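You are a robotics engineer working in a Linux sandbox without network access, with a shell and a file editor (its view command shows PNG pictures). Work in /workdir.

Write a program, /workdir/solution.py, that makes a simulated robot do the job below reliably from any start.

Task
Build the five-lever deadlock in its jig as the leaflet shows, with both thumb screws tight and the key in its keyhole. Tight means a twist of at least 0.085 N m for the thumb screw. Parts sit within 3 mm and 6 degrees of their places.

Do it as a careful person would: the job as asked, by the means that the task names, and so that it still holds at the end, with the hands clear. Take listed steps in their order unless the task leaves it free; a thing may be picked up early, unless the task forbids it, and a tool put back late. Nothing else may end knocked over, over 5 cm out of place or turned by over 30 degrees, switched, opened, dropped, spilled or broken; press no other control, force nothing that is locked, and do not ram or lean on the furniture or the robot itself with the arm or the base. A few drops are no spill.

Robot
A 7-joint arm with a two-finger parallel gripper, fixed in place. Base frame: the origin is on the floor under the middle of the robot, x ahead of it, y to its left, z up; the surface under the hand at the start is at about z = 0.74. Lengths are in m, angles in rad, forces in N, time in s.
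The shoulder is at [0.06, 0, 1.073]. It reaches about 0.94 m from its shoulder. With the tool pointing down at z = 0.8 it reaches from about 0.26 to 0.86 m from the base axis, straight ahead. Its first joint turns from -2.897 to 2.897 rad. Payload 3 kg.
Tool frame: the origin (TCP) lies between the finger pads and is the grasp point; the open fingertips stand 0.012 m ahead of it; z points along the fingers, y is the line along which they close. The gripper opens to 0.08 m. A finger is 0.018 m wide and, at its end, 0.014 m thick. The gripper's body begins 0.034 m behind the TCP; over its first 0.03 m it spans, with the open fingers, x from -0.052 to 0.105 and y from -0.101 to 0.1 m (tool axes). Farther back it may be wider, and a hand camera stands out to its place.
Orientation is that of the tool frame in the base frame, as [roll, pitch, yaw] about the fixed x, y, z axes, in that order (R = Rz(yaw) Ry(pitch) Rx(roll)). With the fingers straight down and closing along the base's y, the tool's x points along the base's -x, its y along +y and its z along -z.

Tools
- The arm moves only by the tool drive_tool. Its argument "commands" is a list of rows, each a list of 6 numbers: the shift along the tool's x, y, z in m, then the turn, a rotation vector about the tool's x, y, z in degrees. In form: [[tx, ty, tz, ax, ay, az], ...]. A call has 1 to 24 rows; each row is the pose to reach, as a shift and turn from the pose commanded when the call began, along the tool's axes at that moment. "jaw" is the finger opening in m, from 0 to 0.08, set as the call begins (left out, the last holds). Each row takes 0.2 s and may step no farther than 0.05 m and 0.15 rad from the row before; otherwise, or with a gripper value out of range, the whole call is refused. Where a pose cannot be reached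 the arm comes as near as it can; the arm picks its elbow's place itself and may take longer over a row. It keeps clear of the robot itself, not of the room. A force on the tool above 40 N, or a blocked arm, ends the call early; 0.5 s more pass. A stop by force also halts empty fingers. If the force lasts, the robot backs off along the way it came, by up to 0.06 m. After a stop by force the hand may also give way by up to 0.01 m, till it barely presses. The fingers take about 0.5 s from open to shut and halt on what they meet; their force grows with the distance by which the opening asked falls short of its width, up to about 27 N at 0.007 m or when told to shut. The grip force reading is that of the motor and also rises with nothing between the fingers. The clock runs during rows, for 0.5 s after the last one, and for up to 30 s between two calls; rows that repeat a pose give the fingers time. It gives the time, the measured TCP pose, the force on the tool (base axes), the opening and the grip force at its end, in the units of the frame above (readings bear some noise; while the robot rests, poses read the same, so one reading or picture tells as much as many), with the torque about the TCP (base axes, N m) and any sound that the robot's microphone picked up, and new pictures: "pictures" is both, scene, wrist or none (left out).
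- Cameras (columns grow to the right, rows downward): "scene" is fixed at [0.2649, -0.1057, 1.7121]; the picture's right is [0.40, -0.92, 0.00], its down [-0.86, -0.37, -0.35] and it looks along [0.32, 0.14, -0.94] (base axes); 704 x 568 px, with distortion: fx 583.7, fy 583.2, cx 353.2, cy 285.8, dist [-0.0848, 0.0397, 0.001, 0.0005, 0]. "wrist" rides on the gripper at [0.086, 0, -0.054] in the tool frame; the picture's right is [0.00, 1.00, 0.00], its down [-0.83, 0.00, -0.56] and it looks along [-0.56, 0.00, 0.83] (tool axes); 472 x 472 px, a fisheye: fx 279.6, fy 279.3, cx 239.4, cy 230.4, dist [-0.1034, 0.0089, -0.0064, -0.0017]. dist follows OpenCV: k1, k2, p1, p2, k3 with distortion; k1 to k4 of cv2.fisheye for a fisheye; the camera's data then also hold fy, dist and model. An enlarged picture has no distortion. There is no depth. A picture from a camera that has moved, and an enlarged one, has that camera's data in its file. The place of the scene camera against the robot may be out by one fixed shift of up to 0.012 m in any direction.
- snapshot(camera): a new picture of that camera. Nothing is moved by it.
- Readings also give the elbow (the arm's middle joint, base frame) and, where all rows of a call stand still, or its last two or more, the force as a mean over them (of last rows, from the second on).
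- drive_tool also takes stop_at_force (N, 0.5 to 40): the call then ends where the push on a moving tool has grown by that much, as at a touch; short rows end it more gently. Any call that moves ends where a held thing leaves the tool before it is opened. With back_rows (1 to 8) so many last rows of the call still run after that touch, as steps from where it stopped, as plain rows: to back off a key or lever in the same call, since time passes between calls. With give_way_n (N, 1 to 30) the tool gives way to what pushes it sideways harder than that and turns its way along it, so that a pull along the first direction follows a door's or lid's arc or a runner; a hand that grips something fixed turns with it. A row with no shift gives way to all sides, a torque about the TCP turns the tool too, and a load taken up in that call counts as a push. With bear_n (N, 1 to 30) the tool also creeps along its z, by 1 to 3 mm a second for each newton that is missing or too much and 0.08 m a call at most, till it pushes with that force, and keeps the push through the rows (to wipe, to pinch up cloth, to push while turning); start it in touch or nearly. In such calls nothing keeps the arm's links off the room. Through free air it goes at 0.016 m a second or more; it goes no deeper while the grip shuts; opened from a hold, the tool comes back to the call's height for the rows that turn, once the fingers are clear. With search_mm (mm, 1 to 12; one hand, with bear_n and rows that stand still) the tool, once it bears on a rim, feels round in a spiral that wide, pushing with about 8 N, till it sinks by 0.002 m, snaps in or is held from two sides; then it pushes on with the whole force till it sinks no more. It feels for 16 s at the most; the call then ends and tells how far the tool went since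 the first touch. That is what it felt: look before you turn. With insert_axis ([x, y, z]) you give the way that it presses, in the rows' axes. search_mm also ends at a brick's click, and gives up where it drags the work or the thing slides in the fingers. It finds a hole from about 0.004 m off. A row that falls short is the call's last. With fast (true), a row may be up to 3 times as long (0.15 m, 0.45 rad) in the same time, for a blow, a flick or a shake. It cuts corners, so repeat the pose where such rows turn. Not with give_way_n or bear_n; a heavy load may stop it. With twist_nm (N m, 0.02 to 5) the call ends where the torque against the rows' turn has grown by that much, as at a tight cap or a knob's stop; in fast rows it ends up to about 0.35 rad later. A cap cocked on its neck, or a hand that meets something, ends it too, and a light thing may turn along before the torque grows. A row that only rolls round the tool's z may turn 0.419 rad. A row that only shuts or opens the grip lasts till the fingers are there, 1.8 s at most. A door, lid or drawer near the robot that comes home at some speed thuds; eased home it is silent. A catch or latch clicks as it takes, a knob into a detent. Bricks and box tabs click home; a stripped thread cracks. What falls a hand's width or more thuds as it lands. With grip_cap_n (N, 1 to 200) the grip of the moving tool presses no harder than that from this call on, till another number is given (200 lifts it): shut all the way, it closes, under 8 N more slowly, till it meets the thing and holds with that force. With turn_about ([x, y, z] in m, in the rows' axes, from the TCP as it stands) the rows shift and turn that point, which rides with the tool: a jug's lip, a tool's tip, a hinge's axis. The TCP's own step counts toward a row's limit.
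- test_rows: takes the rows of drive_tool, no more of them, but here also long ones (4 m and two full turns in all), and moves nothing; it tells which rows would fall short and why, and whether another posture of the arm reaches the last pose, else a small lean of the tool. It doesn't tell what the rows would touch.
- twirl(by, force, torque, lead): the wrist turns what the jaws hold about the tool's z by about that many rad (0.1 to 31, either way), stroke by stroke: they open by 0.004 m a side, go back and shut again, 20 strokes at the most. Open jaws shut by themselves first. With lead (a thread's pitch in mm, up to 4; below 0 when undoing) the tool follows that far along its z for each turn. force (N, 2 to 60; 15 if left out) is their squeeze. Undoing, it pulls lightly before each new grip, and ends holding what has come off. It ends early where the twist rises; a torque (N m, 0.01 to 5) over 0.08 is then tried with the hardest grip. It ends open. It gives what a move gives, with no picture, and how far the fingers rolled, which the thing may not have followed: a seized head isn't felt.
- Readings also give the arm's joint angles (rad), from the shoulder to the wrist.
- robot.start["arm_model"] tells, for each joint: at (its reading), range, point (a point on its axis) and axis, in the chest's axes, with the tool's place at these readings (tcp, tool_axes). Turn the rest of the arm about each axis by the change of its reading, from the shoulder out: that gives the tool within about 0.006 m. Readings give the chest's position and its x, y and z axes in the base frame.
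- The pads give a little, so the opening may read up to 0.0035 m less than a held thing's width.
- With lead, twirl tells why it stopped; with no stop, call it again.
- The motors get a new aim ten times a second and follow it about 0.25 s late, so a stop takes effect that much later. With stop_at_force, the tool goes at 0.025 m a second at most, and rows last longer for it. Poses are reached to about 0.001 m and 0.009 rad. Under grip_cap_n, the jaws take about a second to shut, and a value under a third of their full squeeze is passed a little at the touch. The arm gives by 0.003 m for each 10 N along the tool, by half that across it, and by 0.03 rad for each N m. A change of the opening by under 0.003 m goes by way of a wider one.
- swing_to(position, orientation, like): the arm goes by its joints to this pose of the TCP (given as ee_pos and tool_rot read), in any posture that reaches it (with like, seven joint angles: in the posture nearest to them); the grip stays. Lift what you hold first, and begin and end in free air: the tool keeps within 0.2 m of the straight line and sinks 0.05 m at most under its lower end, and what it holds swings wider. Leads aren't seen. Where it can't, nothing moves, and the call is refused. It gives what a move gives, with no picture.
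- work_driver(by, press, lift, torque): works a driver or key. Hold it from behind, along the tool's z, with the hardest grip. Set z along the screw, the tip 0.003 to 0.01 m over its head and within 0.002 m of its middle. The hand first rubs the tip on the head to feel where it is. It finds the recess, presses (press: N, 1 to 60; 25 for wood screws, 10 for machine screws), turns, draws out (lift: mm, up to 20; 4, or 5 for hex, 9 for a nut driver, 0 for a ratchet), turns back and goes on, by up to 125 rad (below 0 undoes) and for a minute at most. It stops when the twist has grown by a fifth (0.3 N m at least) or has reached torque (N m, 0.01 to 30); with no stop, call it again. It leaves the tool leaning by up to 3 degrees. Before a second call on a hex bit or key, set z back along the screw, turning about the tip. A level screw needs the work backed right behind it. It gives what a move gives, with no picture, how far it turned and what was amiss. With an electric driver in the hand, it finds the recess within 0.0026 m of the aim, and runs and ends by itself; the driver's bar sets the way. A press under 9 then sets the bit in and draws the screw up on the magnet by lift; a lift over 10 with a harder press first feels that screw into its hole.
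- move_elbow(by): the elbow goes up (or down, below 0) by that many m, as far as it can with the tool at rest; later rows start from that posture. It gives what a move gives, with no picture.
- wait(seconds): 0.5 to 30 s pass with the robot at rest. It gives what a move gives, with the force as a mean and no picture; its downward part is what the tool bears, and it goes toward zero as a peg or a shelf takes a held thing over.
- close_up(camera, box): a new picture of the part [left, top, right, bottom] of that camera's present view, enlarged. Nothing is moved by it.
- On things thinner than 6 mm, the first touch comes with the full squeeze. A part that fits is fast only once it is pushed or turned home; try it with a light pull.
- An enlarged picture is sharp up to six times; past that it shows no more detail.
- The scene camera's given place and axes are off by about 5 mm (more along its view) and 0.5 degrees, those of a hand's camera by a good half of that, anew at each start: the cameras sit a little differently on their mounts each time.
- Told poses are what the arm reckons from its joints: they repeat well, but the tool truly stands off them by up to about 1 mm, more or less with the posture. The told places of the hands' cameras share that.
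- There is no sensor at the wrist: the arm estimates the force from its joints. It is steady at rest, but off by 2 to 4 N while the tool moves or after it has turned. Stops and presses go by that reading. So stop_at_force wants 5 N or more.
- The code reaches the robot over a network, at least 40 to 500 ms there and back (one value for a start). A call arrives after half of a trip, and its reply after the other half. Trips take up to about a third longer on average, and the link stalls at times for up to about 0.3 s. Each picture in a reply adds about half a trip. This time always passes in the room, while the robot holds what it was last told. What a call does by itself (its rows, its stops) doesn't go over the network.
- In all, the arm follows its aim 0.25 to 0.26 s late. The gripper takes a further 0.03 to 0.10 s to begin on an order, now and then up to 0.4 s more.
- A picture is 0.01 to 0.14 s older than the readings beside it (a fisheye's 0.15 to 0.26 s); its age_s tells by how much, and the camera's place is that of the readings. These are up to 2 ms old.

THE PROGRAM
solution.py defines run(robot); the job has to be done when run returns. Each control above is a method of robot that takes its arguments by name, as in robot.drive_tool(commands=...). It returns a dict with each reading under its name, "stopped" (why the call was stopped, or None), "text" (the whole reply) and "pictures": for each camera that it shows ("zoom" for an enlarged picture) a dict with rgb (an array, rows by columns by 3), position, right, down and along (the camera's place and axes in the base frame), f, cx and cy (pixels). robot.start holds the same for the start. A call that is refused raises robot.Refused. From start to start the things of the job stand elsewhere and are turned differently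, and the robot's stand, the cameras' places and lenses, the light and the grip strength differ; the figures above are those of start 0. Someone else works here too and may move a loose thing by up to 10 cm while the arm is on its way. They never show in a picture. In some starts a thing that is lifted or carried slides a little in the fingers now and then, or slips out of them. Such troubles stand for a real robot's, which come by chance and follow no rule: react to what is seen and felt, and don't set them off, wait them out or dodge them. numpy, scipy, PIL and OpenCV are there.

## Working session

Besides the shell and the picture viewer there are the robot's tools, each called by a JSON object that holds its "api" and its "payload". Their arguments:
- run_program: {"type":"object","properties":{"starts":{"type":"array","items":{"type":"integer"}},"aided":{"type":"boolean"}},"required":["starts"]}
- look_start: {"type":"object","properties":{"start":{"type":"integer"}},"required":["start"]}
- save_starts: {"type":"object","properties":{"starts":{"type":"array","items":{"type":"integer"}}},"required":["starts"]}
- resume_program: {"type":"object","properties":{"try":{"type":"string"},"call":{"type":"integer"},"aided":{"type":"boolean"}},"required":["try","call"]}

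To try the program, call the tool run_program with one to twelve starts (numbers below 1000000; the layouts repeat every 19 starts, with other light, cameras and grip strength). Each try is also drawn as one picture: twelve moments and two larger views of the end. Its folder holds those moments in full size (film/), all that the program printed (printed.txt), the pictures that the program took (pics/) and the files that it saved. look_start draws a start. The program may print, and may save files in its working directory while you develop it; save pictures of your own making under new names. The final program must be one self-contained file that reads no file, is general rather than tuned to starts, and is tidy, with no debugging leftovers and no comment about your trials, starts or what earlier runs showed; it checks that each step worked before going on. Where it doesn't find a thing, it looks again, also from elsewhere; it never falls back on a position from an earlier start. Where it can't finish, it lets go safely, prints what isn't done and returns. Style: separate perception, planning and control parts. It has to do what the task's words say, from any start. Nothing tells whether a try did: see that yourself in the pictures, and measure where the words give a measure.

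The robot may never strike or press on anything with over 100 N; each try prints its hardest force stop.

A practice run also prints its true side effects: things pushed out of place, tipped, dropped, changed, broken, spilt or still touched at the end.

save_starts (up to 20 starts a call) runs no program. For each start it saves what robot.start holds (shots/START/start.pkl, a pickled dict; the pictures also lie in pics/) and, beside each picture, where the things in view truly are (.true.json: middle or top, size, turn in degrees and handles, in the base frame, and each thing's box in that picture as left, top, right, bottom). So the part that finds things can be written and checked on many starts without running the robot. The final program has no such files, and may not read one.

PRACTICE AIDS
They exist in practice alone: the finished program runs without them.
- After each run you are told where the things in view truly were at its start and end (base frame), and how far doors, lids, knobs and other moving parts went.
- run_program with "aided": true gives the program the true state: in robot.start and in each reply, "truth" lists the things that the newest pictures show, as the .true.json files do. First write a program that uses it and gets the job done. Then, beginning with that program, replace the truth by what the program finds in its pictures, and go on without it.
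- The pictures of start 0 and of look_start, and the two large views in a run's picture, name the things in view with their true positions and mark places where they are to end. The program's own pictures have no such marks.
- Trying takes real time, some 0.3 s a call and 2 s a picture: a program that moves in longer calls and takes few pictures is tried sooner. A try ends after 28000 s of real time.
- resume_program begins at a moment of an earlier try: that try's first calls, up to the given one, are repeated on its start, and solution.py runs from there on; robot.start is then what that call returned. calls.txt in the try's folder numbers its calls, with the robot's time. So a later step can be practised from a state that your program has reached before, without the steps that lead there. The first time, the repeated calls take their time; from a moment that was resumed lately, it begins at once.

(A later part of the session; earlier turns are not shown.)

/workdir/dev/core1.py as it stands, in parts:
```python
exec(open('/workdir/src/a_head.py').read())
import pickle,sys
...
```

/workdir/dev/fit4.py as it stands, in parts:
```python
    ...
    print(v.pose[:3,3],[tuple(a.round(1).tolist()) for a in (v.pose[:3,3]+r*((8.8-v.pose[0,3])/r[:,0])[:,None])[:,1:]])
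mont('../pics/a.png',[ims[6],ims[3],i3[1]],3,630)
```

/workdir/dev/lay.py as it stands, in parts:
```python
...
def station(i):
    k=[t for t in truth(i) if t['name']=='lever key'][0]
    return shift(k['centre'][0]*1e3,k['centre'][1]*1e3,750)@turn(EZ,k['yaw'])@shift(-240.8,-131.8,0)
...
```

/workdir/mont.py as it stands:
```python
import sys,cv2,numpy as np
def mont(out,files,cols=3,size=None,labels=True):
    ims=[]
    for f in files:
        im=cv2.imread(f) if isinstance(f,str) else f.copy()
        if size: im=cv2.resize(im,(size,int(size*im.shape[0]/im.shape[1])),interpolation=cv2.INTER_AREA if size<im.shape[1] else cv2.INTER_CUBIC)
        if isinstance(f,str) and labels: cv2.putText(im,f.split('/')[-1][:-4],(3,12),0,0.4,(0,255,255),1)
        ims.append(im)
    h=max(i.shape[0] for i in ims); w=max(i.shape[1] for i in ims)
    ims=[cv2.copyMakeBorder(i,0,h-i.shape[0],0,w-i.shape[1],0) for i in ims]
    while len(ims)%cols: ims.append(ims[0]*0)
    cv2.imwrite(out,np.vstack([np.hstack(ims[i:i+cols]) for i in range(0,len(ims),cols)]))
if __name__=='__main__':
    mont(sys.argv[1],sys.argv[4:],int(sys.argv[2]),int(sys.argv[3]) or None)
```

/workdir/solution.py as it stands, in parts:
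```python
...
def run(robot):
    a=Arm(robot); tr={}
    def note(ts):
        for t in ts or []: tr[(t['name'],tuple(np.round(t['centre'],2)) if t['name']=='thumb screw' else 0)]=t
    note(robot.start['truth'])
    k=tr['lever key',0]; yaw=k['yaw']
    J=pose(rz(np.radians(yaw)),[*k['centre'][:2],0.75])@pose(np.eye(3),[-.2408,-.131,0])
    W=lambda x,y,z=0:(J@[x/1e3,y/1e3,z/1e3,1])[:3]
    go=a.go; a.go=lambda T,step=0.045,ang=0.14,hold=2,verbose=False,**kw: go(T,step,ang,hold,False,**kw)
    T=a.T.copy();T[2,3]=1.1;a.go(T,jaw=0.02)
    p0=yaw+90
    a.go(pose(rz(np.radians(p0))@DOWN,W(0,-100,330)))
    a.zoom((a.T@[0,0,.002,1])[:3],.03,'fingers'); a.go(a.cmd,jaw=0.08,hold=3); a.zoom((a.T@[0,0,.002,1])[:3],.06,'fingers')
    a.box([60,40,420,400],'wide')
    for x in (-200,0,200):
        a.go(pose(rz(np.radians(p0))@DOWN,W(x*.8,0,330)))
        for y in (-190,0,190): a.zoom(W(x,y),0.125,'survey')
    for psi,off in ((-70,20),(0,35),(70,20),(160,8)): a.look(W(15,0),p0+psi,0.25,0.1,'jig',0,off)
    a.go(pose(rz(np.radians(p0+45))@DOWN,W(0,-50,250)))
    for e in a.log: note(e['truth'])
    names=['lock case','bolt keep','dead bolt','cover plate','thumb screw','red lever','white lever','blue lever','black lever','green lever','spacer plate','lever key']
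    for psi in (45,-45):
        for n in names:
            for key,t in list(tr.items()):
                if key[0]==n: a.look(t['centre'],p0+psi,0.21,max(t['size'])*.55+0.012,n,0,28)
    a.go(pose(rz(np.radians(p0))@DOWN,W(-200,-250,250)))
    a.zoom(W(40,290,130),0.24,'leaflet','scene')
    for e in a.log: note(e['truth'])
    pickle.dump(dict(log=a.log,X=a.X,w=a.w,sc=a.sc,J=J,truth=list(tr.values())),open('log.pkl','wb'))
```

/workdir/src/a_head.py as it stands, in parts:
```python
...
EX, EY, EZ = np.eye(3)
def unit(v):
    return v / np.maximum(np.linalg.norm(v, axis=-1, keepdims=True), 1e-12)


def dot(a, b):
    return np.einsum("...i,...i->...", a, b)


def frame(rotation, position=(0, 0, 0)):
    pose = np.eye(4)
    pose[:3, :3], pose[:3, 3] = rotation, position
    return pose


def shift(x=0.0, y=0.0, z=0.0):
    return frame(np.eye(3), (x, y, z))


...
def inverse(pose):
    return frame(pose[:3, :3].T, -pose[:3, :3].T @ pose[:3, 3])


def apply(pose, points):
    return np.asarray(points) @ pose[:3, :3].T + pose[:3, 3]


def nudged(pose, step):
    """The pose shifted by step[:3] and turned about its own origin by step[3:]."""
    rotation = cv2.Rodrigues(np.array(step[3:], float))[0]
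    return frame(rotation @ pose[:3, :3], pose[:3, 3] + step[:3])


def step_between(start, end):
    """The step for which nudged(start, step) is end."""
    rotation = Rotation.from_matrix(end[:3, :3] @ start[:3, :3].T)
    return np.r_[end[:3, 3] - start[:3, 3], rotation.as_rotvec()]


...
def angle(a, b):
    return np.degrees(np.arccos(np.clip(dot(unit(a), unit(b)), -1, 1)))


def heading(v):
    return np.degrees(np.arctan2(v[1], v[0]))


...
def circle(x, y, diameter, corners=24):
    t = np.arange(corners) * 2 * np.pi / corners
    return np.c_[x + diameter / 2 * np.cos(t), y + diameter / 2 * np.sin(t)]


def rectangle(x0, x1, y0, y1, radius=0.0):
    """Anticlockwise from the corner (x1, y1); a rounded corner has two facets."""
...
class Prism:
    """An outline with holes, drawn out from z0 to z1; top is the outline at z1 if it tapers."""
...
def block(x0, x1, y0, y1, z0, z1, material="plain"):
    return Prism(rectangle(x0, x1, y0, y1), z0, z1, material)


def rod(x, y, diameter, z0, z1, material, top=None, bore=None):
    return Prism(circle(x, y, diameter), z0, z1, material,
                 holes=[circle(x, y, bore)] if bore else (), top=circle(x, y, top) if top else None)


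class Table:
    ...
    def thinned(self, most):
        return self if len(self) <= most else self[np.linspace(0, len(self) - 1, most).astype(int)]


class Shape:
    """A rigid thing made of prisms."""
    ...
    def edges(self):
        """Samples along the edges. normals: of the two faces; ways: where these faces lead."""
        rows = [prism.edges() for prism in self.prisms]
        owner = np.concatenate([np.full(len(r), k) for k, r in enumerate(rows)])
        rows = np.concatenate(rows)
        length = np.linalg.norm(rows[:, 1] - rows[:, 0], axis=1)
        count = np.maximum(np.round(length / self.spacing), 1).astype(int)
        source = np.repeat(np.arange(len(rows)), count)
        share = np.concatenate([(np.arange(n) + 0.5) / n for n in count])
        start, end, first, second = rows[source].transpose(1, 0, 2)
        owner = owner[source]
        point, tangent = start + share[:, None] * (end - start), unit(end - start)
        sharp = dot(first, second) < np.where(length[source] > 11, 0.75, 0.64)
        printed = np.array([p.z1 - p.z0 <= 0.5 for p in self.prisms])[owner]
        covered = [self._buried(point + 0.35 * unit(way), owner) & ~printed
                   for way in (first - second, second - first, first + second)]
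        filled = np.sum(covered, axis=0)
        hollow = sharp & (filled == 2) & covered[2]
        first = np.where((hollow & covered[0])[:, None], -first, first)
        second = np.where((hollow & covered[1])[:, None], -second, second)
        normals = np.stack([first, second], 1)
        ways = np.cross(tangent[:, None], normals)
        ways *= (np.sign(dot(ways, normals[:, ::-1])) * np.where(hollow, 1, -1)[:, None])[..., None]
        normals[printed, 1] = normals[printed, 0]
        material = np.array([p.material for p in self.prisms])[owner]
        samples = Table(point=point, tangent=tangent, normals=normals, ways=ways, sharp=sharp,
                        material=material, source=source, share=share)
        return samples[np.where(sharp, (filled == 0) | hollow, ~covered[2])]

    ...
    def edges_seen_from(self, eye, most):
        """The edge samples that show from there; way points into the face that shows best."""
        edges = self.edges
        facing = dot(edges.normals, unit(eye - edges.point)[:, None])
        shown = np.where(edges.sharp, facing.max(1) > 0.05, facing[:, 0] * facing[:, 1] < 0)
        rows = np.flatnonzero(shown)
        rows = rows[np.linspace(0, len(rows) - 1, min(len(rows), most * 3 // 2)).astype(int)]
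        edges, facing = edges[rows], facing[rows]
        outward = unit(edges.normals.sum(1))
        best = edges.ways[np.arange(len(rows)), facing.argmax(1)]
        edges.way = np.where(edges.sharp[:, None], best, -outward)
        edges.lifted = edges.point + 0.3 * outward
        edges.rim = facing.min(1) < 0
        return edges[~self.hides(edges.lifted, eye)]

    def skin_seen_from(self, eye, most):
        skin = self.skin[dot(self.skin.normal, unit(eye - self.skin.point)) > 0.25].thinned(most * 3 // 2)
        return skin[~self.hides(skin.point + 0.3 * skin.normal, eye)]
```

View /workdir/pics/a.png

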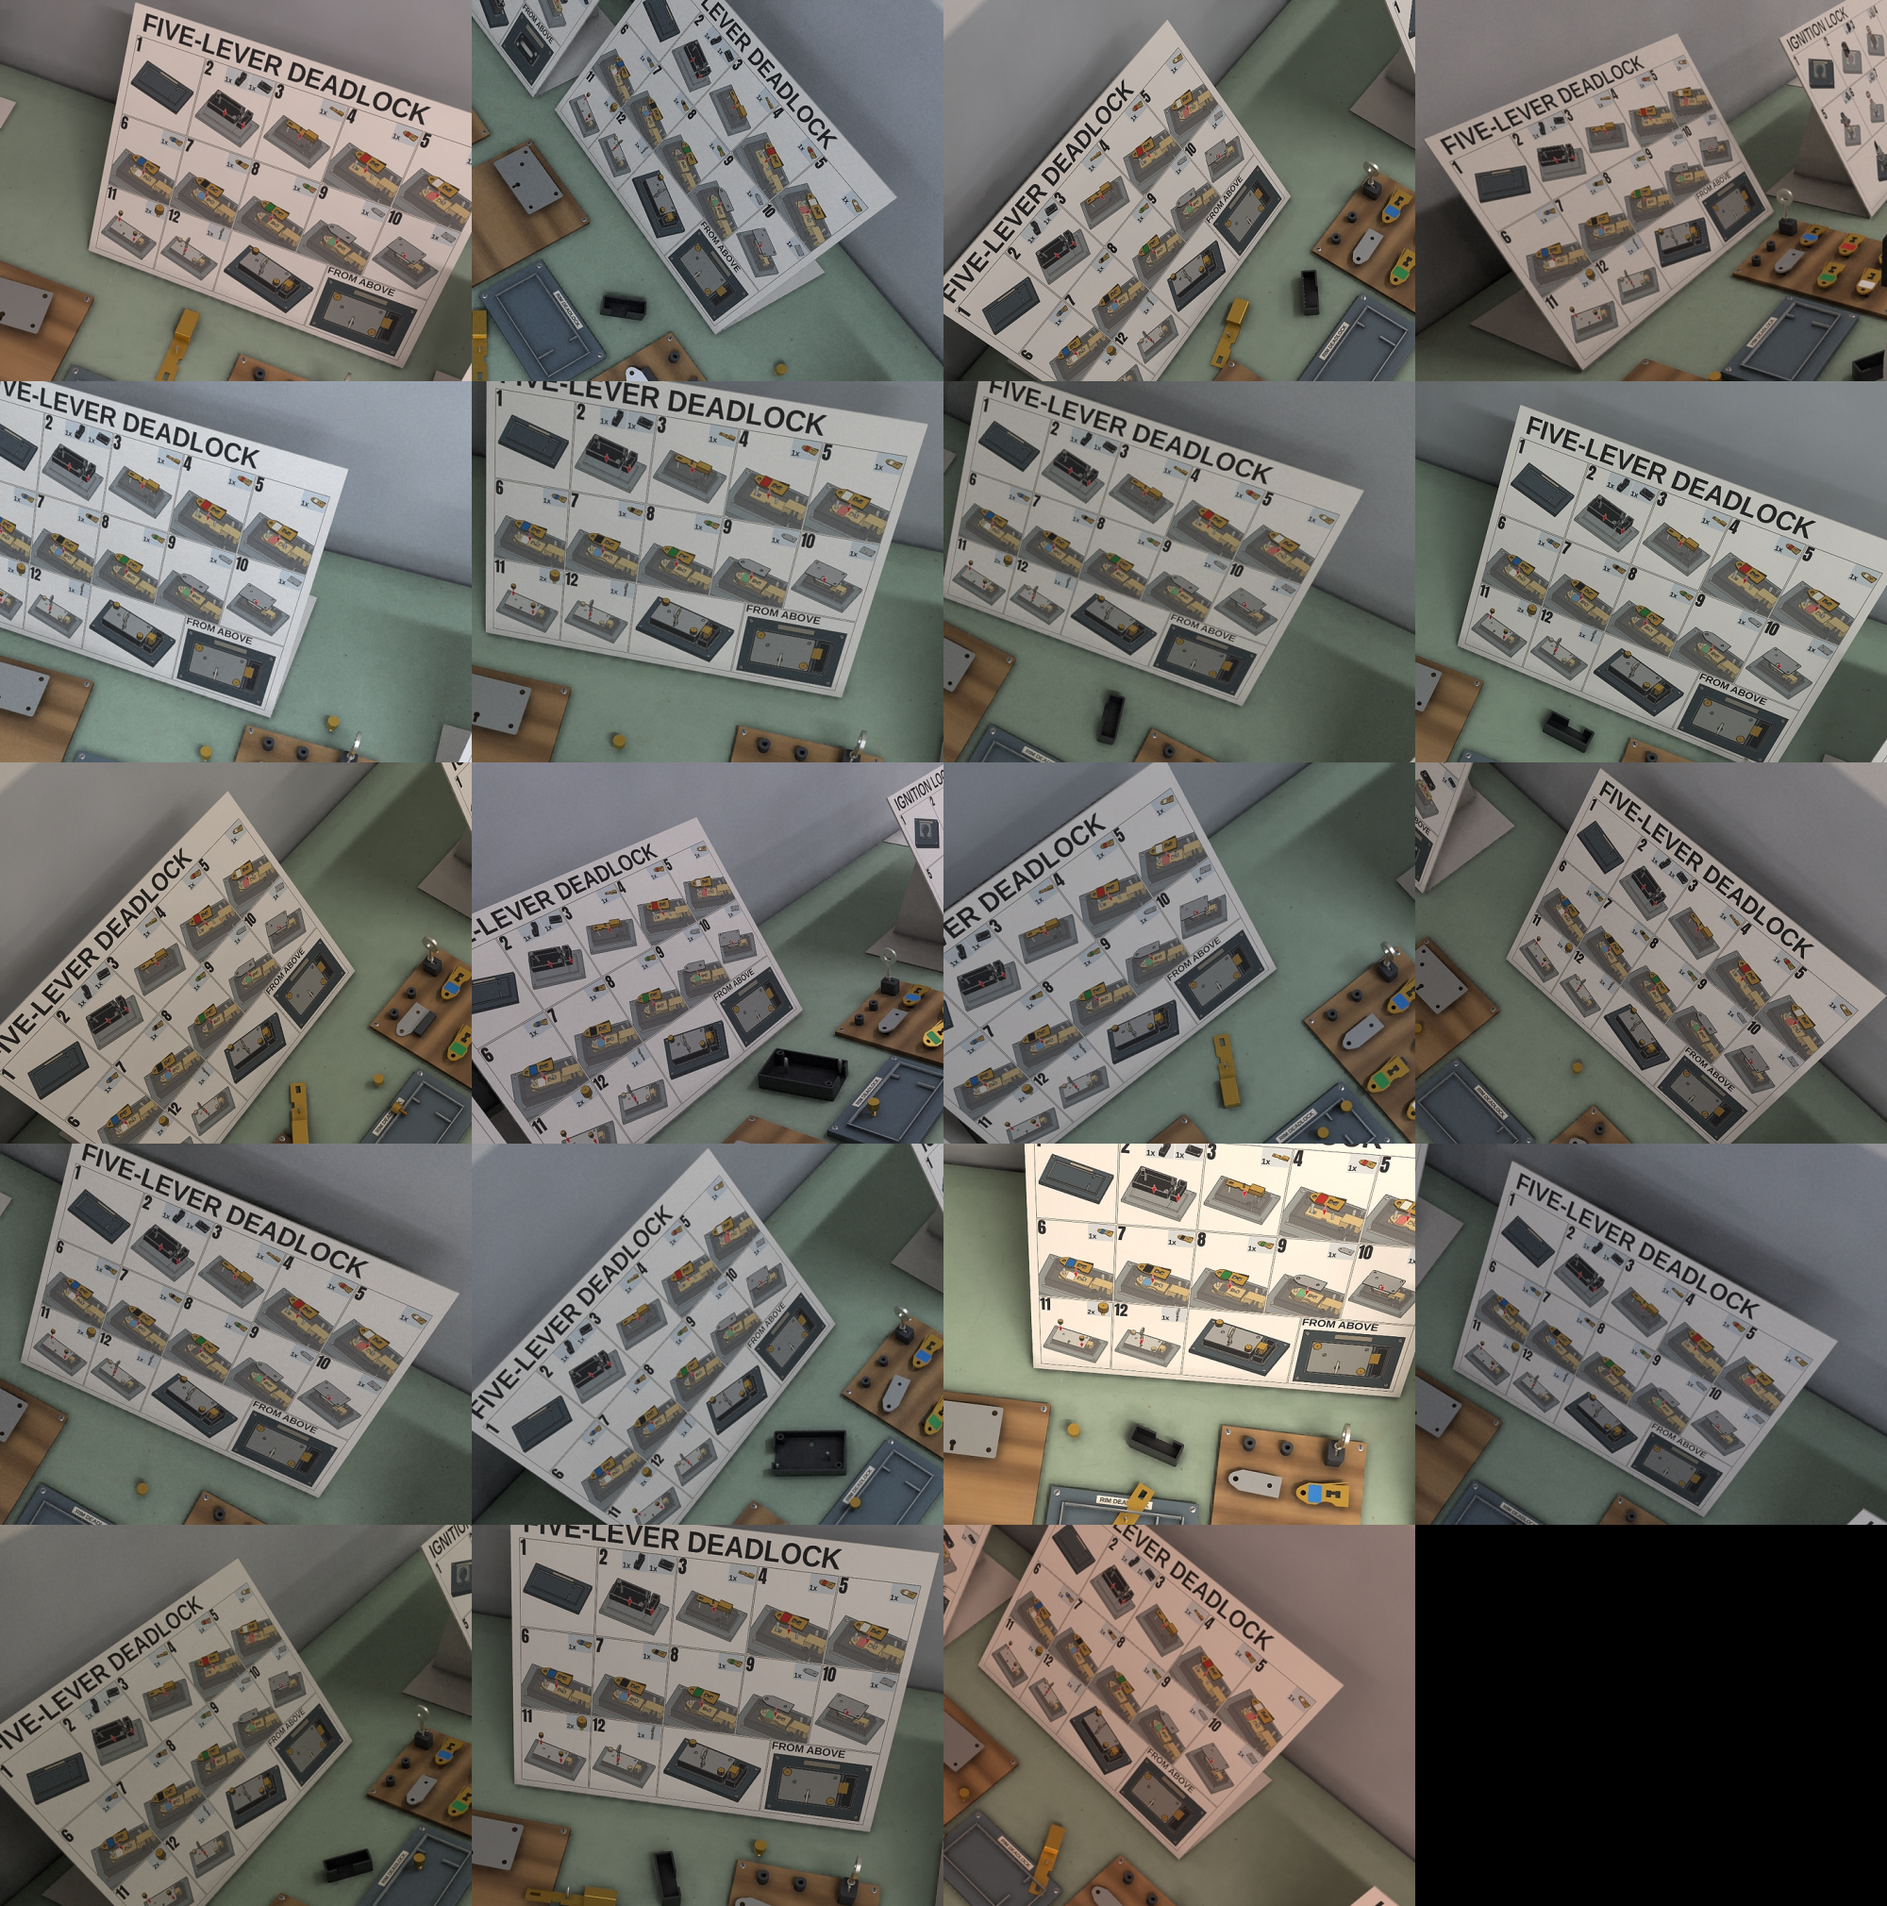

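```bash
cd /workdir/dev; cat > t.py <<'E'
from core1 import *
ims=[];im2=[]
for i in range(19):
    D=pickle.load(open(f'../data/{i}.pkl','rb'));L=D['log']
    def get(n,k): 
        im=[e for e in L if e['name']==n][k]['pic']['rgb'][...,::-1].copy();cv2.putText(im,f'{i}',(3,30),0,1,(0,255,255),2);return cv2.resize(im,(472,472))
    im2.append(get('survey',7))
    for t in D['truth']:
        if t.get('tilt',0)>20 and any(e['name']==t['name'] for e in L):
            ims+=[get(t['name'],0),get(t['name'],1 if 'screw' not in t['name'] else 2)]
    print(i,[tuple(np.median(e['pic']['rgb'][150:250,200:280].reshape(-1,3),axis=0).astype(int).tolist()) for e in L if e['name']=='survey'][0::3],[e['pic']['rgb'].shape[:2] for e in L[:6]] if i==0 else '')
mont('../pics/a.png',ims+im2,9,220)
E
python t.py
```

```text
0 [(88, 98, 89), (46, 46, 50), (135, 148, 138)] [(472, 472), (472, 472), (472, 472), (472, 472), (472, 472), (472, 472)]
1 [(87, 99, 90), (103, 117, 108), (117, 132, 124)] 
2 [(85, 94, 82), (106, 117, 103), (131, 143, 129)] 
3 [(93, 95, 80), (116, 119, 102), (134, 137, 118)] 
4 [(95, 110, 103), (101, 117, 110), (123, 141, 136)] 
5 [(122, 135, 115), (98, 107, 93), (160, 172, 153)] 
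6 [(87, 97, 82), (98, 109, 93), (115, 127, 111)] 
7 [(99, 108, 91), (128, 139, 118), (135, 145, 126)] 
8 [(94, 102, 87), (103, 111, 96), (143, 152, 135)] 
9 [(100, 110, 102), (126, 138, 130), (150, 164, 156)] 
10 [(70, 77, 70), (123, 134, 124), (132, 142, 134)] 
11 [(79, 91, 82), (91, 105, 96), (105, 121, 112)] 
12 [(94, 106, 99), (125, 141, 133), (135, 151, 145)] 
13 [(96, 113, 104), (109, 129, 120), (126, 146, 140)] 
14 [(128, 140, 119), (159, 172, 152), (179, 193, 171)] 
15 [(82, 95, 89), (77, 89, 85), (116, 134, 129)] 
16 [(98, 107, 91), (110, 120, 102), (116, 126, 109)] 
17 [(100, 111, 99), (106, 116, 106), (138, 151, 139)] 
18 [(98, 114, 105), (114, 132, 123), (129, 147, 140)] 
```

View /workdir/pics/a.png

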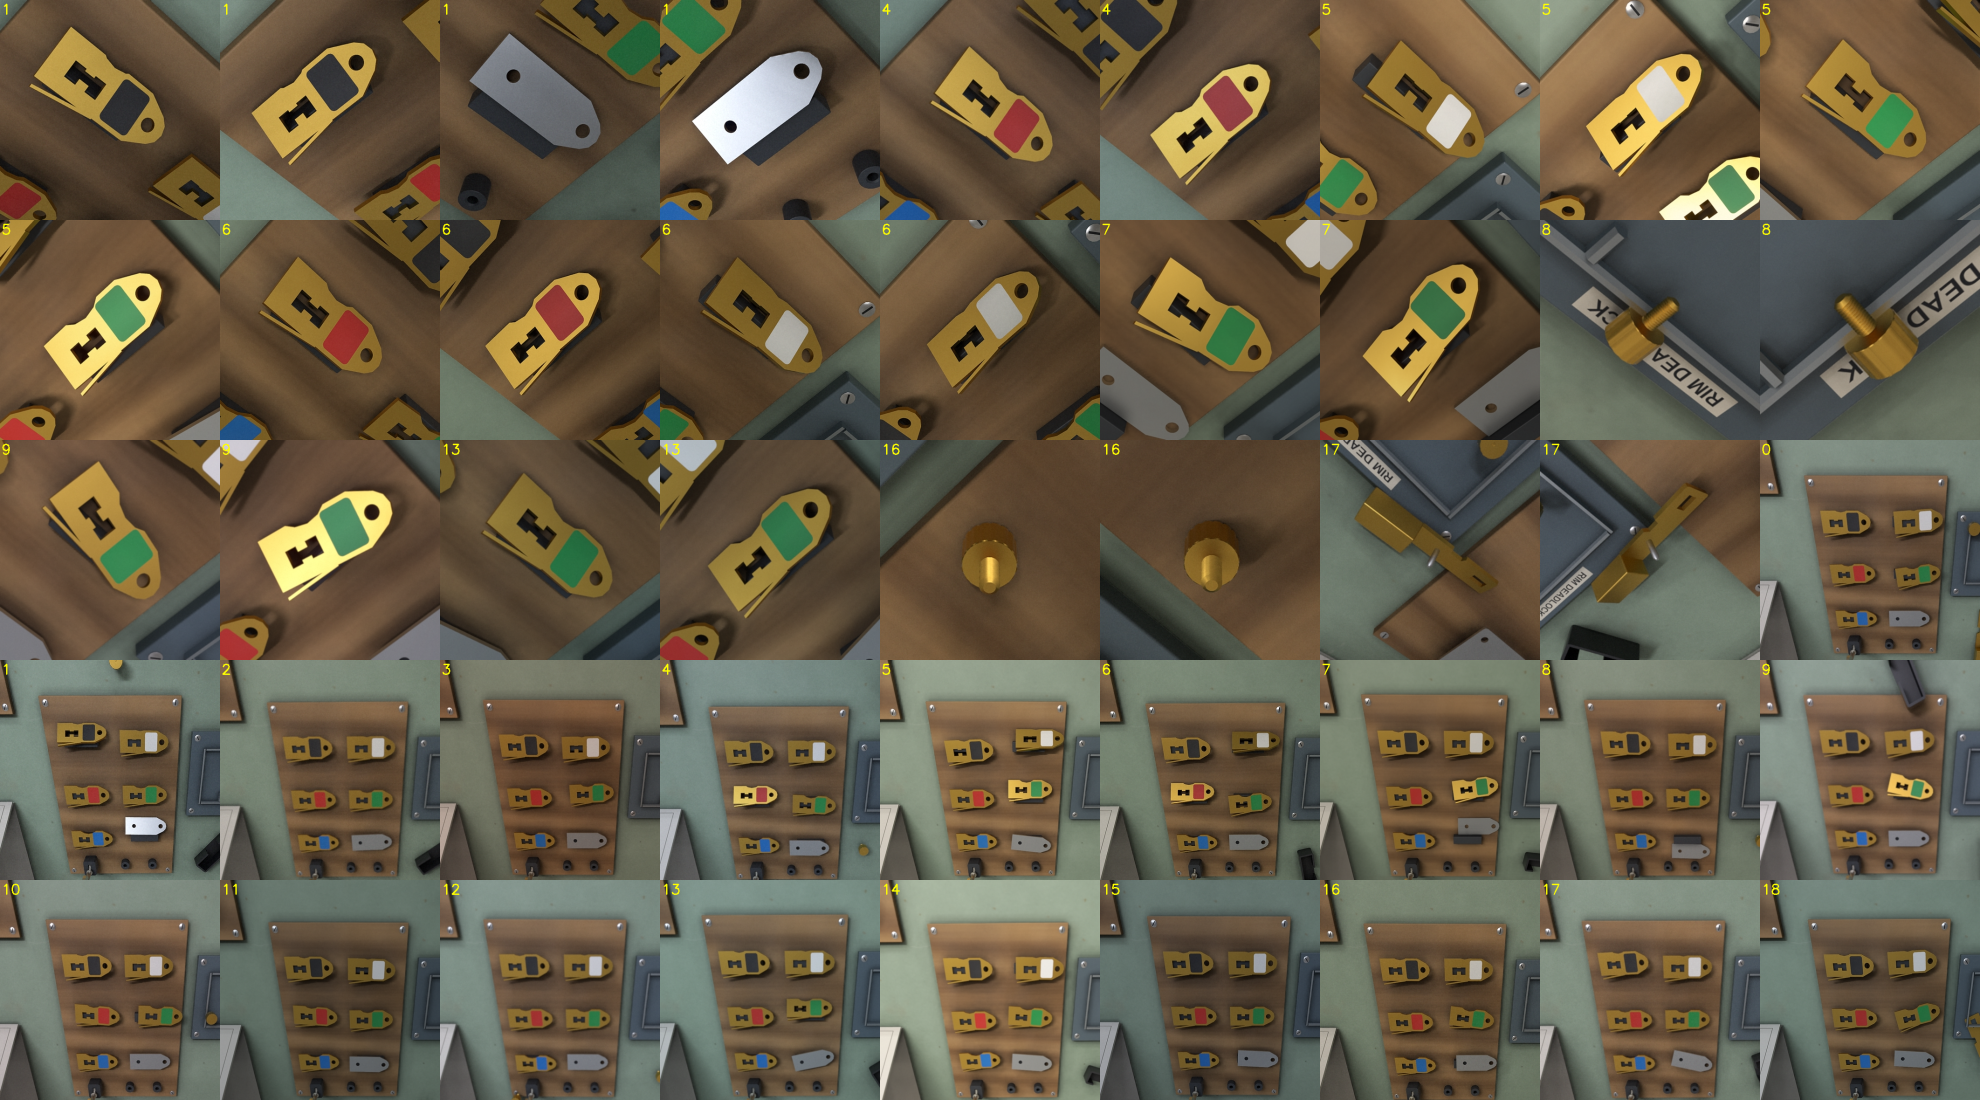

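```bash
cd /workdir; sed -i 's/        sharp = dot(first, second) < np.where(length\[source\] > 11, 0.75, 0.64)/        sharp = dot(first, second) < 0.64/' src/a_head.py
cat >> src/a_head.py <<'E'


@dataclass(eq=False)
class Thing:
    """A shape at a pose."""

    shape: Shape
    pose: np.ndarray

    @property
    def middle(self):
        return apply(self.pose, self.shape.middle)

    def distance(self, points):
        return self.shape.distance(apply(inverse(self.pose), points))

    def hides(self, points, eye, margin):
        back = inverse(self.pose)
        return self.shape.hides(apply(back, points), apply(back, eye), margin)
E
cat > src/b_shapes.py <<'E'


# =============================================================================
# Shapes
# =============================================================================

ALONG_X = frame([[0, 0, 1], [1, 0, 0], [0, 1, 0]])    # outline in (y, z), drawn out along x
ALONG_Y = frame([[1, 0, 0], [0, 0, -1], [0, 1, 0]])   # outline in (x, z), drawn out along -y

# Places in the case, whose origin is the middle of its underside.
WALL_TOP, FLOOR_TOP, PIN_TOP = 21.0, 2.5, 26.0
PIVOT, DOWEL, KEYHOLE = (-26.0, 6.0), (41.0, 22.5), (0.0, -17.5)
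SCREW_HOLES = (-41.0, 22.0), (41.0, -21.0)
TAIL_THICKNESS, LEVER_THICKNESS = 3.0, 2.4


def walls(half_length):
    """The outline of the walls of case or keep, with the bolt's gap toward +x."""
    inner = half_length - 2.5
    return np.array([(half_length, 16.7), *rectangle(-half_length, half_length, -30, 30, 2.6),
                     (half_length, -4.7), (inner, -4.7), *rectangle(-inner, inner, -27.5, 27.5)[::-1],
                     (inner, 16.7)])


def pin(x, y, diameter, foot, top, point):
    return rod(x, y, diameter, foot, top - 3.1, "steel"), rod(x, y, diameter, top - 3.1, top, "steel", top=point)


def lever(colour, belly, depth, neck):
    """belly: half lengths of the cut in the lever's side; neck: where the gate's two pockets join."""
    cut = [(26 - belly[0], -12), (26 - belly[1], 0.65 * depth - 12), (26, depth - 12),
           (26 + belly[1], 0.65 * depth - 12), (26 + belly[0], -12)]
    spring = [(29.2, 12), (49.05, 14.95), (48.9, 16.2), (22, 12.45), (22, 12)]
    outline = [(50, 12), *spring, *LEVER_NOSE, *cut, (50, -12)]
    gate = [(25, -2.75), (30.5, -2.75), (30.5, neck - 1.95), (35.25, neck - 1.95), (35.25, -2.75), (40.75, -2.75),
            (40.75, 5.15), (35.25, 5.15), (35.25, neck + 1.95), (30.5, neck + 1.95), (30.5, 5.15), (25, 5.15)]
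    return Shape(Prism(outline, 0, LEVER_THICKNESS, "brass", [circle(0, 0, 6.35), gate]),
                 Prism(rectangle(5.5, 20, -10, 10, 2.2), LEVER_THICKNESS, LEVER_THICKNESS + 0.1, colour),
                 spacing=0.7)


LEVER_NOSE = [(6, 12), *circle(0, 0, 16, 12)[4:9], (6, -12)]
LEVERS = {"red": lever("red", (7.85, 5.3), 2.7, 1.02), "white": lever("white", (4.0, 1.6), 0.8, -0.4),
          "blue": lever("blue", (10.85, 6.2), 4.45, 2.4), "black": lever("black", (6.2, 4.6), 1.8, 0.31),
          "green": lever("green", (9.3, 5.8), 3.5, 1.68)}
SPACER = Shape(Prism([(50, 12), *LEVER_NOSE, (50, -12)], 0, LEVER_THICKNESS, "steel",
                     [circle(0, 0, 6.4), circle(38, 0, 5.4)]), spacing=0.7)
CASE = Shape(Prism(rectangle(-50, 50, -30, 30, 2.6), 0, FLOOR_TOP, "black", [circle(*KEYHOLE, 7.2)]),
             Prism(walls(50), FLOOR_TOP, WALL_TOP, "black"),
             *[rod(x, y, 10, FLOOR_TOP, 20.8, "black", bore=5.4) for x, y in SCREW_HOLES],
             *pin(*PIVOT, 5.6, FLOOR_TOP, PIN_TOP, 3), *pin(*DOWEL, 5.6, FLOOR_TOP, PIN_TOP, 3))
KEEP = Shape(Prism(rectangle(-11, 11, -30, 30, 2.6), 0, FLOOR_TOP, "black"),
             Prism(walls(11) * (-1, 1), FLOOR_TOP, WALL_TOP, "black"))
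BOLT = Shape(Prism([(15, 10), *rectangle(-50, 50, -10, 10, 1.5)[3:9], (-21.5, -10), (-20, -6), (-12, -6),
                    (-10.4, -10), (15, -10)], 0, TAIL_THICKNESS, "brass", [rectangle(-45.25, -34, -3.25, 3.25)]),
             block(15, 50, -10, 10, 0, 15.5, "brass"), *pin(-4, 0, 4, TAIL_THICKNESS, 17.6, 2))
COVER = Shape(Prism(rectangle(-50, 50, -30, 30, 2.5), 0, 2, "steel",
                    [*[circle(x, y, 5.8) for x, y in SCREW_HOLES], circle(*PIVOT, 6.4), circle(*DOWEL, 6.4),
                     [*np.roll(circle(*KEYHOLE, 7), 4, 0)[:21], (-1.9, -26.9), (1.9, -26.9)]]))
SCREW = Shape(rod(0, 0, 3.3, 0, 0.9, "brass", top=5), rod(0, 0, 5, 0.9, 11, "brass"),
              rod(0, 0, 13.9, 11, 21, "brass"), spacing=0.5)
KEY = Shape(rod(0, 0, 6, 0, 48, "steel"), rod(0, 0, 8.8, 25, 27.6, "steel"), block(-1.4, 1.4, -8.5, 0, 2.3, 18.3, "steel"),
            Prism(circle(0, 60, 26, 32), -2, 2, "steel", [circle(0, 60, 13)], pose=ALONG_X), spacing=0.7)

# The work station. Its origin is where the case sits in the jig; x points to the keep, y to the leaflet.
BENCH_TOP, TRAY_TOP, RAIL_TOP, REST_TOP = -10.0, -2.0, 5.0, 8.0
KEY_HOLDER = (240.0, 130.0)
SCREW_HOLDERS = (144.7, 127.0), (186.7, 127.0)
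JIG = Shape(block(-67.7, 97.7, -51.8, 51.8, BENCH_TOP, 0, "slate"), block(-16.07, 46.07, 38.4, 47.5, 0.3, 0.4, "white"),
            *[rod(x, y, 7.1, 0, 0.3, "steel") for x in (-61.1, 91.1) for y in (-45, 45)],
            block(-54, 84, 31, 34, 0, RAIL_TOP), block(-54, 84, -34, -31, 0, RAIL_TOP),
            block(-54, -51, -31, 31, 0, RAIL_TOP), block(81, 84, -31, 31, 0, RAIL_TOP),
            block(51.4, 56.6, -31, -7, 0, RAIL_TOP), block(51.4, 56.6, 19, 31, 0, RAIL_TOP))
TRAYS = Shape(block(-246.5, -83.5, -86, 150, BENCH_TOP, TRAY_TOP, "wood"),
              block(114, 277, -86, 150, BENCH_TOP, TRAY_TOP, "wood"),
              block(-220.5, -145, 88.5, 117.5, TRAY_TOP, REST_TOP, "black"),
              *[block(x - 20, x + 20, y - 5.35, y + 5.35, TRAY_TOP, REST_TOP, "black")
                for x in (156.6, 232.6) for y in (-42, 20, 82)],
              *[rod(x, y, 13, TRAY_TOP, 9.6, "black", bore=6) for x, y in SCREW_HOLDERS],
              Prism(rectangle(231, 249, 115, 139), TRAY_TOP, 18, "black", [rectangle(236, 244, 120, 134)]),
              spacing=3)
LEAFLET = Shape(Prism([(0, 0), (192, 0), (125, 266)], -212, 212, "white", pose=ALONG_X), spacing=8)

# The hand, in the tool frame.
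FINGERTIP = 12.0
PALM = Shape(Prism([(-20, -36), (20, -36), (32, -95), (32, -130), (-32, -130), (-32, -95)], -102, 102, "plain",
                   pose=ALONG_Y),
             block(-52, -20, -17, 17, -80, -34), block(66, 105, -15, 15, -80, -37),
             block(20, 80, -6, 6, -102, -62), rod(0, 0, 92, -300, -100, "plain"), spacing=4)


@lru_cache(maxsize=None)
def fingers(gap):
    pad = np.array([(0, FINGERTIP), (13.4, FINGERTIP), (13.4, -4.6), (0, -4.6)])
    shank = np.array([(8, 1), (13.4, 1), (27, -20), (27, -36), (14, -36)])
    return Shape(*[Prism((profile + (gap / 2, 0)) * (side, 1), -half, half, "plain", pose=ALONG_X)
                   for profile, half in ((pad, 8.8), (shank, 10)) for side in (1, -1)], spacing=0.8)
E
cat > src/c_see.py <<'E'


# =============================================================================
# Perception
# =============================================================================


def ramp(value, zero, one):
    return np.clip((value - zero) / (one - zero), 0, 1)


def sample(image, pixels):
    """The image read between its pixels; pixels has two axes before the last."""
    pixels = pixels.astype("f4")
    return cv2.remap(image, pixels[..., 0], pixels[..., 1], cv2.INTER_LINEAR, borderMode=cv2.BORDER_REPLICATE)


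def camera_pose(picture):
    axes = np.column_stack([picture["right"], picture["down"], picture["along"]])
    return frame(Rotation.from_matrix(axes).as_matrix(), 1000 * np.asarray(picture["position"]))


def likeness(material, colour):
    """How much a colour, given as a multiple of the bench's, looks like the material (0 to 1)."""
    return np.ones(colour.shape[:-1])


class View:
    """An undistorted picture, where its camera stood, and the parts of the hand that were in the way."""

    def __init__(self, picture, mount_error=np.eye(4), bench_colour=1.0, hand=()):
        self.rgb = cv2.GaussianBlur(np.asarray(picture["rgb"], "f4"), (0, 0), 0.8)
        self.focus, self.centre = picture["f"], np.array([picture["cx"], picture["cy"]])
        self.told_pose = camera_pose(picture)
        self.pose = self.told_pose @ mount_error
        self.bench_colour, self.hand = bench_colour, hand

    @property
    def eye(self):
        return self.pose[:3, 3]

    @cached_property
    def colour(self):
        return (self.rgb / self.bench_colour).astype("f4")

    @cached_property
    def gradient(self):
        """Colour slopes along columns and rows, in multiples of what grain alone gives."""
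        slopes = [cv2.Sobel(self.rgb, cv2.CV_32F, dx, 1 - dx, scale=1 / 8) for dx in (1, 0)]
        grain = np.percentile(np.linalg.norm(slopes[0][::3, ::3], axis=2), 35)
        floor = 0.25 + 1.6 * grain + 0.004 * self.rgb.mean(2, keepdims=True)
        return [(slope / floor).astype("f4") for slope in slopes]

    def project(self, points):
        local = apply(inverse(self.pose), points)
        return local[..., :2] / np.maximum(local[..., 2:], 1) * self.focus + self.centre

    def scale(self, points):
        """Pixels per mm at these points."""
        return self.focus / np.maximum(dot(points - self.eye, self.pose[:3, 2]), 1)

    def contains(self, pixels):
        return ((pixels > 2) & (pixels < np.array(self.rgb.shape[1::-1]) - 3)).all(-1)

    def point_at(self, pixel, height):
        ray = self.pose[:3, :3] @ np.r_[(pixel - self.centre) / self.focus, 1]
        return self.eye + ray * (height - self.eye[2]) / min(ray[2], -1e-3)

    def shows(self, points, others=()):
        """Which points are in the picture and hidden neither by the hand nor by the other things."""
        shown = self.contains(self.project(points))
        for thing, margin in [*zip(self.hand, [1.0] * len(self.hand)), *zip(others, [0.0] * len(others))]:
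            if shown.any():
                ahead = points[shown] + (0 if margin else 3) * unit(self.eye - points[shown])
                shown[shown] = ~thing.hides(ahead, self.eye, margin)
        return shown

    def agreement(self, materials, pixels):
        """The likeness of each row of pixels to the material of that row."""
        colours = sample(self.colour, pixels)
        result = np.zeros(pixels.shape[:2])
        for material in set(materials):
            result[materials == material] = likeness(material, colours[materials == material])
        return result


class EdgeScan:
    """The picture edges found on short lines across the edges of a thing, up to reach mm to each side."""

    BINS = 81

    def __init__(self, thing, views, others, reach, most):
        self.offsets = np.linspace(-reach, reach, self.BINS)
        scans = [self._scan(thing, view, others, most) for view in views]
        self.view = np.concatenate([np.full(len(scan[0]), k) for k, scan in enumerate(scans)])
        self.point, self.across, self.blur, self.nearest, self.weight = map(np.concatenate, zip(*scans))

    def __len__(self):
        return len(self.point)

    def _scan(self, thing, view, others, most):
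        edges = thing.shape.edges_seen_from(apply(inverse(thing.pose), view.eye), most)
        edges = edges[view.shows(apply(thing.pose, edges.lifted), others)].thinned(most)
        point = apply(thing.pose, edges.point)
        if not len(point):
            return point, point, np.zeros(0), np.zeros((0, self.BINS)), np.zeros((0, self.BINS))
        tangent, way = edges.tangent @ thing.pose[:3, :3].T, edges.way @ thing.pose[:3, :3].T
        across = unit(np.cross(tangent, point - view.eye))
        across *= np.where(dot(across, way) > 0, -1, 1)[:, None]
        line = view.project(point[:, None] + self.offsets[:, None] * across[:, None])
        along = unit(view.project(point + 0.05 * tangent) - view.project(point))[:, None]
        normal = along[..., ::-1] * (1, -1)
        normal *= np.sign(dot(normal, line[:, -1:] - line[:, :1]))[..., None]
        dx, dy = (sum(sample(slope, line + k * along) for k in (-1.5, 0, 1.5)) / 3 for slope in view.gradient)
        steep, askew = (np.linalg.norm(dx * d[..., :1] + dy * d[..., 1:], axis=2) for d in (normal, along))
        strength = np.maximum(steep - 1.5 * askew, 0) ** 2
        weight = 0.8 * strength / (1 + strength) + 0.2 * strength / (25 + strength)
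        weight *= 0.35 + 0.65 * view.agreement(edges.material, line - 2.2 * normal)
        return point, across, np.maximum(0.25, 0.9 / view.scale(point)), *self._nearest_peaks(steep, weight)

    def _nearest_peaks(self, steep, weight):
        before, after = np.roll(steep, 1, 1), np.roll(steep, -1, 1)
        peak = (steep > before) & (steep >= after) & (weight > 0.2)
        peak[:, [0, -1]] = False
        fraction = np.clip(0.5 * (before - after) / np.minimum(before - 2 * steep + after, -1e-6), -1, 1)
        place = self.offsets + fraction * (self.offsets[1] - self.offsets[0])
        bins = np.arange(self.BINS)
        left = np.maximum.accumulate(np.where(peak, bins, -1000), 1)
        right = np.minimum.accumulate(np.where(peak, bins, 1000)[:, ::-1], 1)[:, ::-1]
        chosen = np.clip(np.where(bins - left <= right - bins, left, right), 0, self.BINS - 1)
        return np.take_along_axis(place, chosen, 1), np.take_along_axis(weight * peak, chosen, 1)

    def slopes(self, anchor):
        """How far each sample moves across its edge for shifts and turns along the anchor's axes."""
        across = self.across @ anchor[:3, :3]
        return np.c_[across, np.cross(apply(inverse(anchor), self.point), across)]

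    def misses(self, moves):
        """For samples moved that far: the way to the nearest picture edge, and that edge's weight."""
        bins = (moves - self.offsets[0]) / (self.offsets[1] - self.offsets[0]) + 0.5
        cells = np.clip(bins, 0, self.BINS - 1).astype(int) + self.BINS * np.arange(len(self))
        return self.nearest.ravel()[cells] - moves, self.weight.ravel()[cells]

    def support(self, moves):
        miss, weight = self.misses(moves)
        return weight * np.exp(-0.5 * (miss / np.maximum(self.blur, self.offsets[-1] / 10)) ** 2)

    def solve(self, slopes, state, starts):
        """The change of the unknowns that fits best. They are counted in standard deviations, now at state."""
        reach = self.offsets[-1]
        spread = np.minimum(1, 0.3 * reach / np.maximum(np.sqrt((slopes ** 2).mean(0)), 1e-9))
        change = np.random.default_rng(0).normal(size=(starts, len(state))) * spread
        change[0] = 0
        products = (slopes[:, :, None] * slopes[:, None]).reshape(len(self), -1)
        for share in np.geomspace(0.3, 0.06, 7):
            moves = change @ slopes.T
            miss, weight = self.misses(moves)
            tolerance = np.maximum(self.blur, share * reach)
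            weight = weight / (1 + (miss / tolerance) ** 2) ** 2 * 150 / (len(self) * tolerance ** 2)
            normal = (weight @ products).reshape(starts, len(state), -1) + np.eye(len(state))
            change = np.linalg.solve(normal, ((weight * (miss + moves)) @ slopes - state)[..., None])[..., 0]
        merit = self.support(change @ slopes.T).mean(1) - 0.003 * ((state + change) ** 2).sum(1)
        return change[merit.argmax()]


def slack(shifts, turns):
    """Standard deviations of a pose, from three in mm and three in degrees."""
    return np.r_[shifts, np.radians(turns)]


def moved(pose, anchor, step):
    """The pose after a step along and about the anchor's axes."""
    return anchor @ nudged(np.eye(4), step) @ inverse(anchor) @ pose


@dataclass(eq=False)
class Sighting(Thing):
    """A fitted pose, with the shares of the shape's edges and faces that the pictures bear out."""

    edges: float = 0.0
    faces: float = 0.0

    @property
    def quality(self):
        return self.edges * ramp(self.faces, 0.1, 0.7)


def face_agreement(thing, views, others):
    """The share of the visible faces that has the right colour, for the material that does worst."""
    materials, values = [], []
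    for view in views:
        skin = thing.shape.skin_seen_from(apply(inverse(thing.pose), view.eye), 150)
        skin = skin[view.shows(apply(thing.pose, skin.point), others)]
        if len(skin):
            materials += list(skin.material)
            values += list(view.agreement(skin.material, view.project(apply(thing.pose, skin.point))[:, None])[:, 0])
    materials, values = np.array(materials), np.array(values)
    return min((values[materials == m].mean() for m in set(materials) if np.mean(materials == m) > 0.1), default=0.0)


def fit(shape, pose, views, others, deviation, reach, anchor=None, most=220):
    """The pose near the given one at which the shape's edges lie on those of the pictures."""
    anchor = shift(*apply(pose, shape.middle)) if anchor is None else anchor
    state, found = np.zeros(6), Sighting(shape, pose)
    for length, starts in ((reach, 48), (max(reach / 2, 1.5), 16), (1.5, 2)):
        scan = EdgeScan(found, views, others, length, most)
        if len(scan) < 25:
            return found
        slopes = scan.slopes(anchor @ shift(*(state * deviation)[:3])) * deviation
        change = scan.solve(slopes, state, starts)
        state += change
        found.pose = moved(pose, anchor, state * deviation)
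    found.edges = scan.support(slopes @ change).mean()
    found.faces = face_agreement(found, views, others)
    return found


def calibrate(jig_pose, views):
    """Fits the jig and the error of the hand camera's mount together. Corrects the views."""
    jig = Sighting(JIG, jig_pose)
    deviation = np.r_[slack((8, 8, 1), (0.1, 0.1, 3)), slack((2, 2, 2), (0.3, 0.3, 0.3))]
    state = np.zeros(12)
    for reach, starts in ((10, 150), (6, 60), (3, 20), (1.5, 2), (1.5, 1)):
        scan = EdgeScan(jig, views, (), reach, 300)
        by_mount = sum(-scan.slopes(view.pose) * (scan.view == k)[:, None] for k, view in enumerate(views))
        slopes = np.c_[scan.slopes(jig.pose), by_mount] * deviation
        change = scan.solve(slopes, state, starts)
        state += change
        jig.pose = moved(jig_pose, jig_pose, (state * deviation)[:6])
        mount_error = nudged(np.eye(4), (state * deviation)[6:])
        for view in views:
            view.pose = view.told_pose @ mount_error
    jig.edges, jig.faces = scan.support(slopes @ change).mean(), face_agreement(jig, views, ())
    return jig, mount_error
E
cat > dev/core.py <<'E'
import glob,pickle,sys,time
for _f in sorted(glob.glob('/workdir/src/*.py')): exec(compile(open(_f).read(),_f,'exec'))
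sys.path.insert(0,'/workdir')
from mont import mont
np.set_printoptions(precision=2,suppress=True,linewidth=200)
def overlay(v,things,k=1.0,txt='',others=(),gam=.75):
    im=cv2.resize((255*(np.clip(v.rgb[...,::-1],0,255)/255.)**gam).astype('u1'),None,fx=k,fy=k,interpolation=cv2.INTER_CUBIC if k>1 else cv2.INTER_AREA)
    for t in things:
        e=t.shape.edges_seen_from(apply(inverse(t.pose),v.eye),500)
        if not len(e): continue
        ok=v.shows(apply(t.pose,e.lifted),others)
        for p,o in zip(v.project(apply(t.pose,e.point)),ok):
            if abs(p).max()<5e3: cv2.circle(im,tuple(np.round(((p+.5)*k-.5)*16).astype(int).tolist()),11,(0,255,0) if o else (0,0,255),-1,cv2.LINE_AA,4)
    cv2.putText(im,txt,(3,14),0,.5,(0,255,255),1);return im
def load(i): return pickle.load(open(f'/workdir/data/{i}.pkl','rb'))
def mm(T): T=T.copy();T[:3,3]*=1e3;return T
def show(T): return f"{T[:3,3].round(1)} yaw {heading(T[:3,0]):.1f} tilt {angle(T[:3,2],EZ):.1f}"
SH={'lock case':CASE,'bolt keep':KEEP,'dead bolt':BOLT,'cover plate':COVER,'thumb screw':SCREW,'spacer plate':SPACER,'lever key':KEY,**{c+' lever':s for c,s in LEVERS.items()}}
E
python - <<'E'
import re
s=open('/workdir/src/a_head.py').read()
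s=s.replace("rows = np.flatnonzero(shown)\n","rows = np.flatnonzero(shown & (edges.material != \"plain\"))\n")
open('/workdir/src/a_head.py','w').write(s)
E
cd dev; cat > t.py <<'E'
from core import *
ims=[];C={}
for i in range(19):
    D=load(i);L=D['log'];t=time.time()
    vs=[View(e['pic']) for e in L if e['name']=='jig']
    j,dX=calibrate(mm(D['J'])@shift(2,-2,0),vs);C[i]=(j.pose,dX)
    print(i,show(inverse(mm(D['J']))@j.pose),round(j.edges,2),step_between(np.eye(4),dX)*[1,1,1,1e3,1e3,1e3],round(time.time()-t,1))
    e=L[0];v=View(e['pic'],dX);g=e['gap']*1e3
    pads=Shape(*[Prism(rectangle(-8.8,8.8,s*g/2,s*(g/2+8.4)),-4.6,12,'black') for s in(1,-1)])
    if i<8:ims.append(overlay(v,[Thing(pads,v.told_pose@inverse(mm(D['X'])))],txt=f'{i} {g}'))
mont('../pics/a.png',ims+[overlay(v,[j]) for v in vs],4)
pickle.dump(C,open('cal.pkl','wb'))
E
python t.py
```

```text
0 [ 0.4  0.2 -0. ] yaw -0.2 tilt 0.0 0.75 [ 0.23  1.85  0.9  -5.73 -0.53 -1.38] 0.2
1 [ 1.2  0.5 -0. ] yaw -0.2 tilt 0.0 0.76 [ 2.67  2.49  1.8  -3.28  1.22  6.86] 0.2
2 [ 0.9  1.8 -0. ] yaw 0.0 tilt 0.0 0.7 [-1.31 -0.   -0.44 -1.15 -2.22 -1.9 ] 0.2
3 [ 1.3 -0.  -0.3] yaw -0.0 tilt 0.0 0.75 [ 1.9   0.22 -1.33 -1.92  1.56 -0.84] 0.2
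4 [ 9.4  0.4 -0.6] yaw 0.2 tilt 0.0 0.51 [-2.89 -2.56 -4.36  5.16 -3.39 -3.15] 0.2
5 [-0.   1.  -0.4] yaw -0.0 tilt 0.0 0.82 [ 0.74 -0.42 -2.24 -2.6   0.66 -1.84] 0.2
6 [-0.3  2.  -0.8] yaw 0.2 tilt 0.0 0.73 [ 1.07  1.53 -2.77  0.04  1.15  4.47] 0.2
7 [1.4 1.6 1.5] yaw -0.0 tilt 0.0 0.81 [-0.67  0.02  7.1  -3.48  2.06 -3.11] 0.2
8 [ 2.8  2.1 -0.3] yaw 0.0 tilt 0.1 0.73 [-1.    1.9   0.13 -2.22 -0.64 -1.44] 0.2
9 [-0.4  0.6  0.4] yaw 0.2 tilt 0.0 0.75 [ 1.22  2.56  3.82 -2.58  0.66 -3.7 ] 0.2
10 [-0.4  0.2 -0. ] yaw 0.0 tilt 0.0 0.77 [-0.31  0.91  0.7  -0.11  0.7  -3.24] 0.2
11 [-0.8  1.9 -0.5] yaw 0.0 tilt 0.0 0.77 [-1.4   0.97 -1.83  0.52 -1.08 -1.51] 0.2
12 [2.8 2.2 0.6] yaw 0.1 tilt 0.0 0.71 [ 0.12  0.78  3.52  2.31 -1.71 -3.4 ] 0.2
13 [0.1 1.7 1.4] yaw -0.1 tilt 0.0 0.77 [-0.6   0.37  6.99 -4.86 -1.76  3.85] 0.2
14 [-0.2  0.6  0.1] yaw -0.0 tilt 0.0 0.72 [ 0.49 -1.57 -0.87  1.32 -5.86  3.39] 0.2
15 [ 3.3 -1.2 -0.2] yaw 0.0 tilt 0.0 0.47 [-0.08  0.16 -1.14 -0.14 -1.52 -5.38] 0.2
16 [0.9 2.1 0.8] yaw 0.1 tilt 0.0 0.74 [ 0.51 -1.45  3.18  4.81  1.4  -3.54] 0.2
17 [ 0.7 -0.3  0.5] yaw 0.0 tilt 0.0 0.69 [ 0.16 -0.92  1.64  4.22 -0.56  0.61] 0.2
18 [2.2 0.7 0.6] yaw 0.1 tilt 0.0 0.78 [-4.15 -0.2   2.51 -0.1  -6.26 -1.53] 0.2
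```

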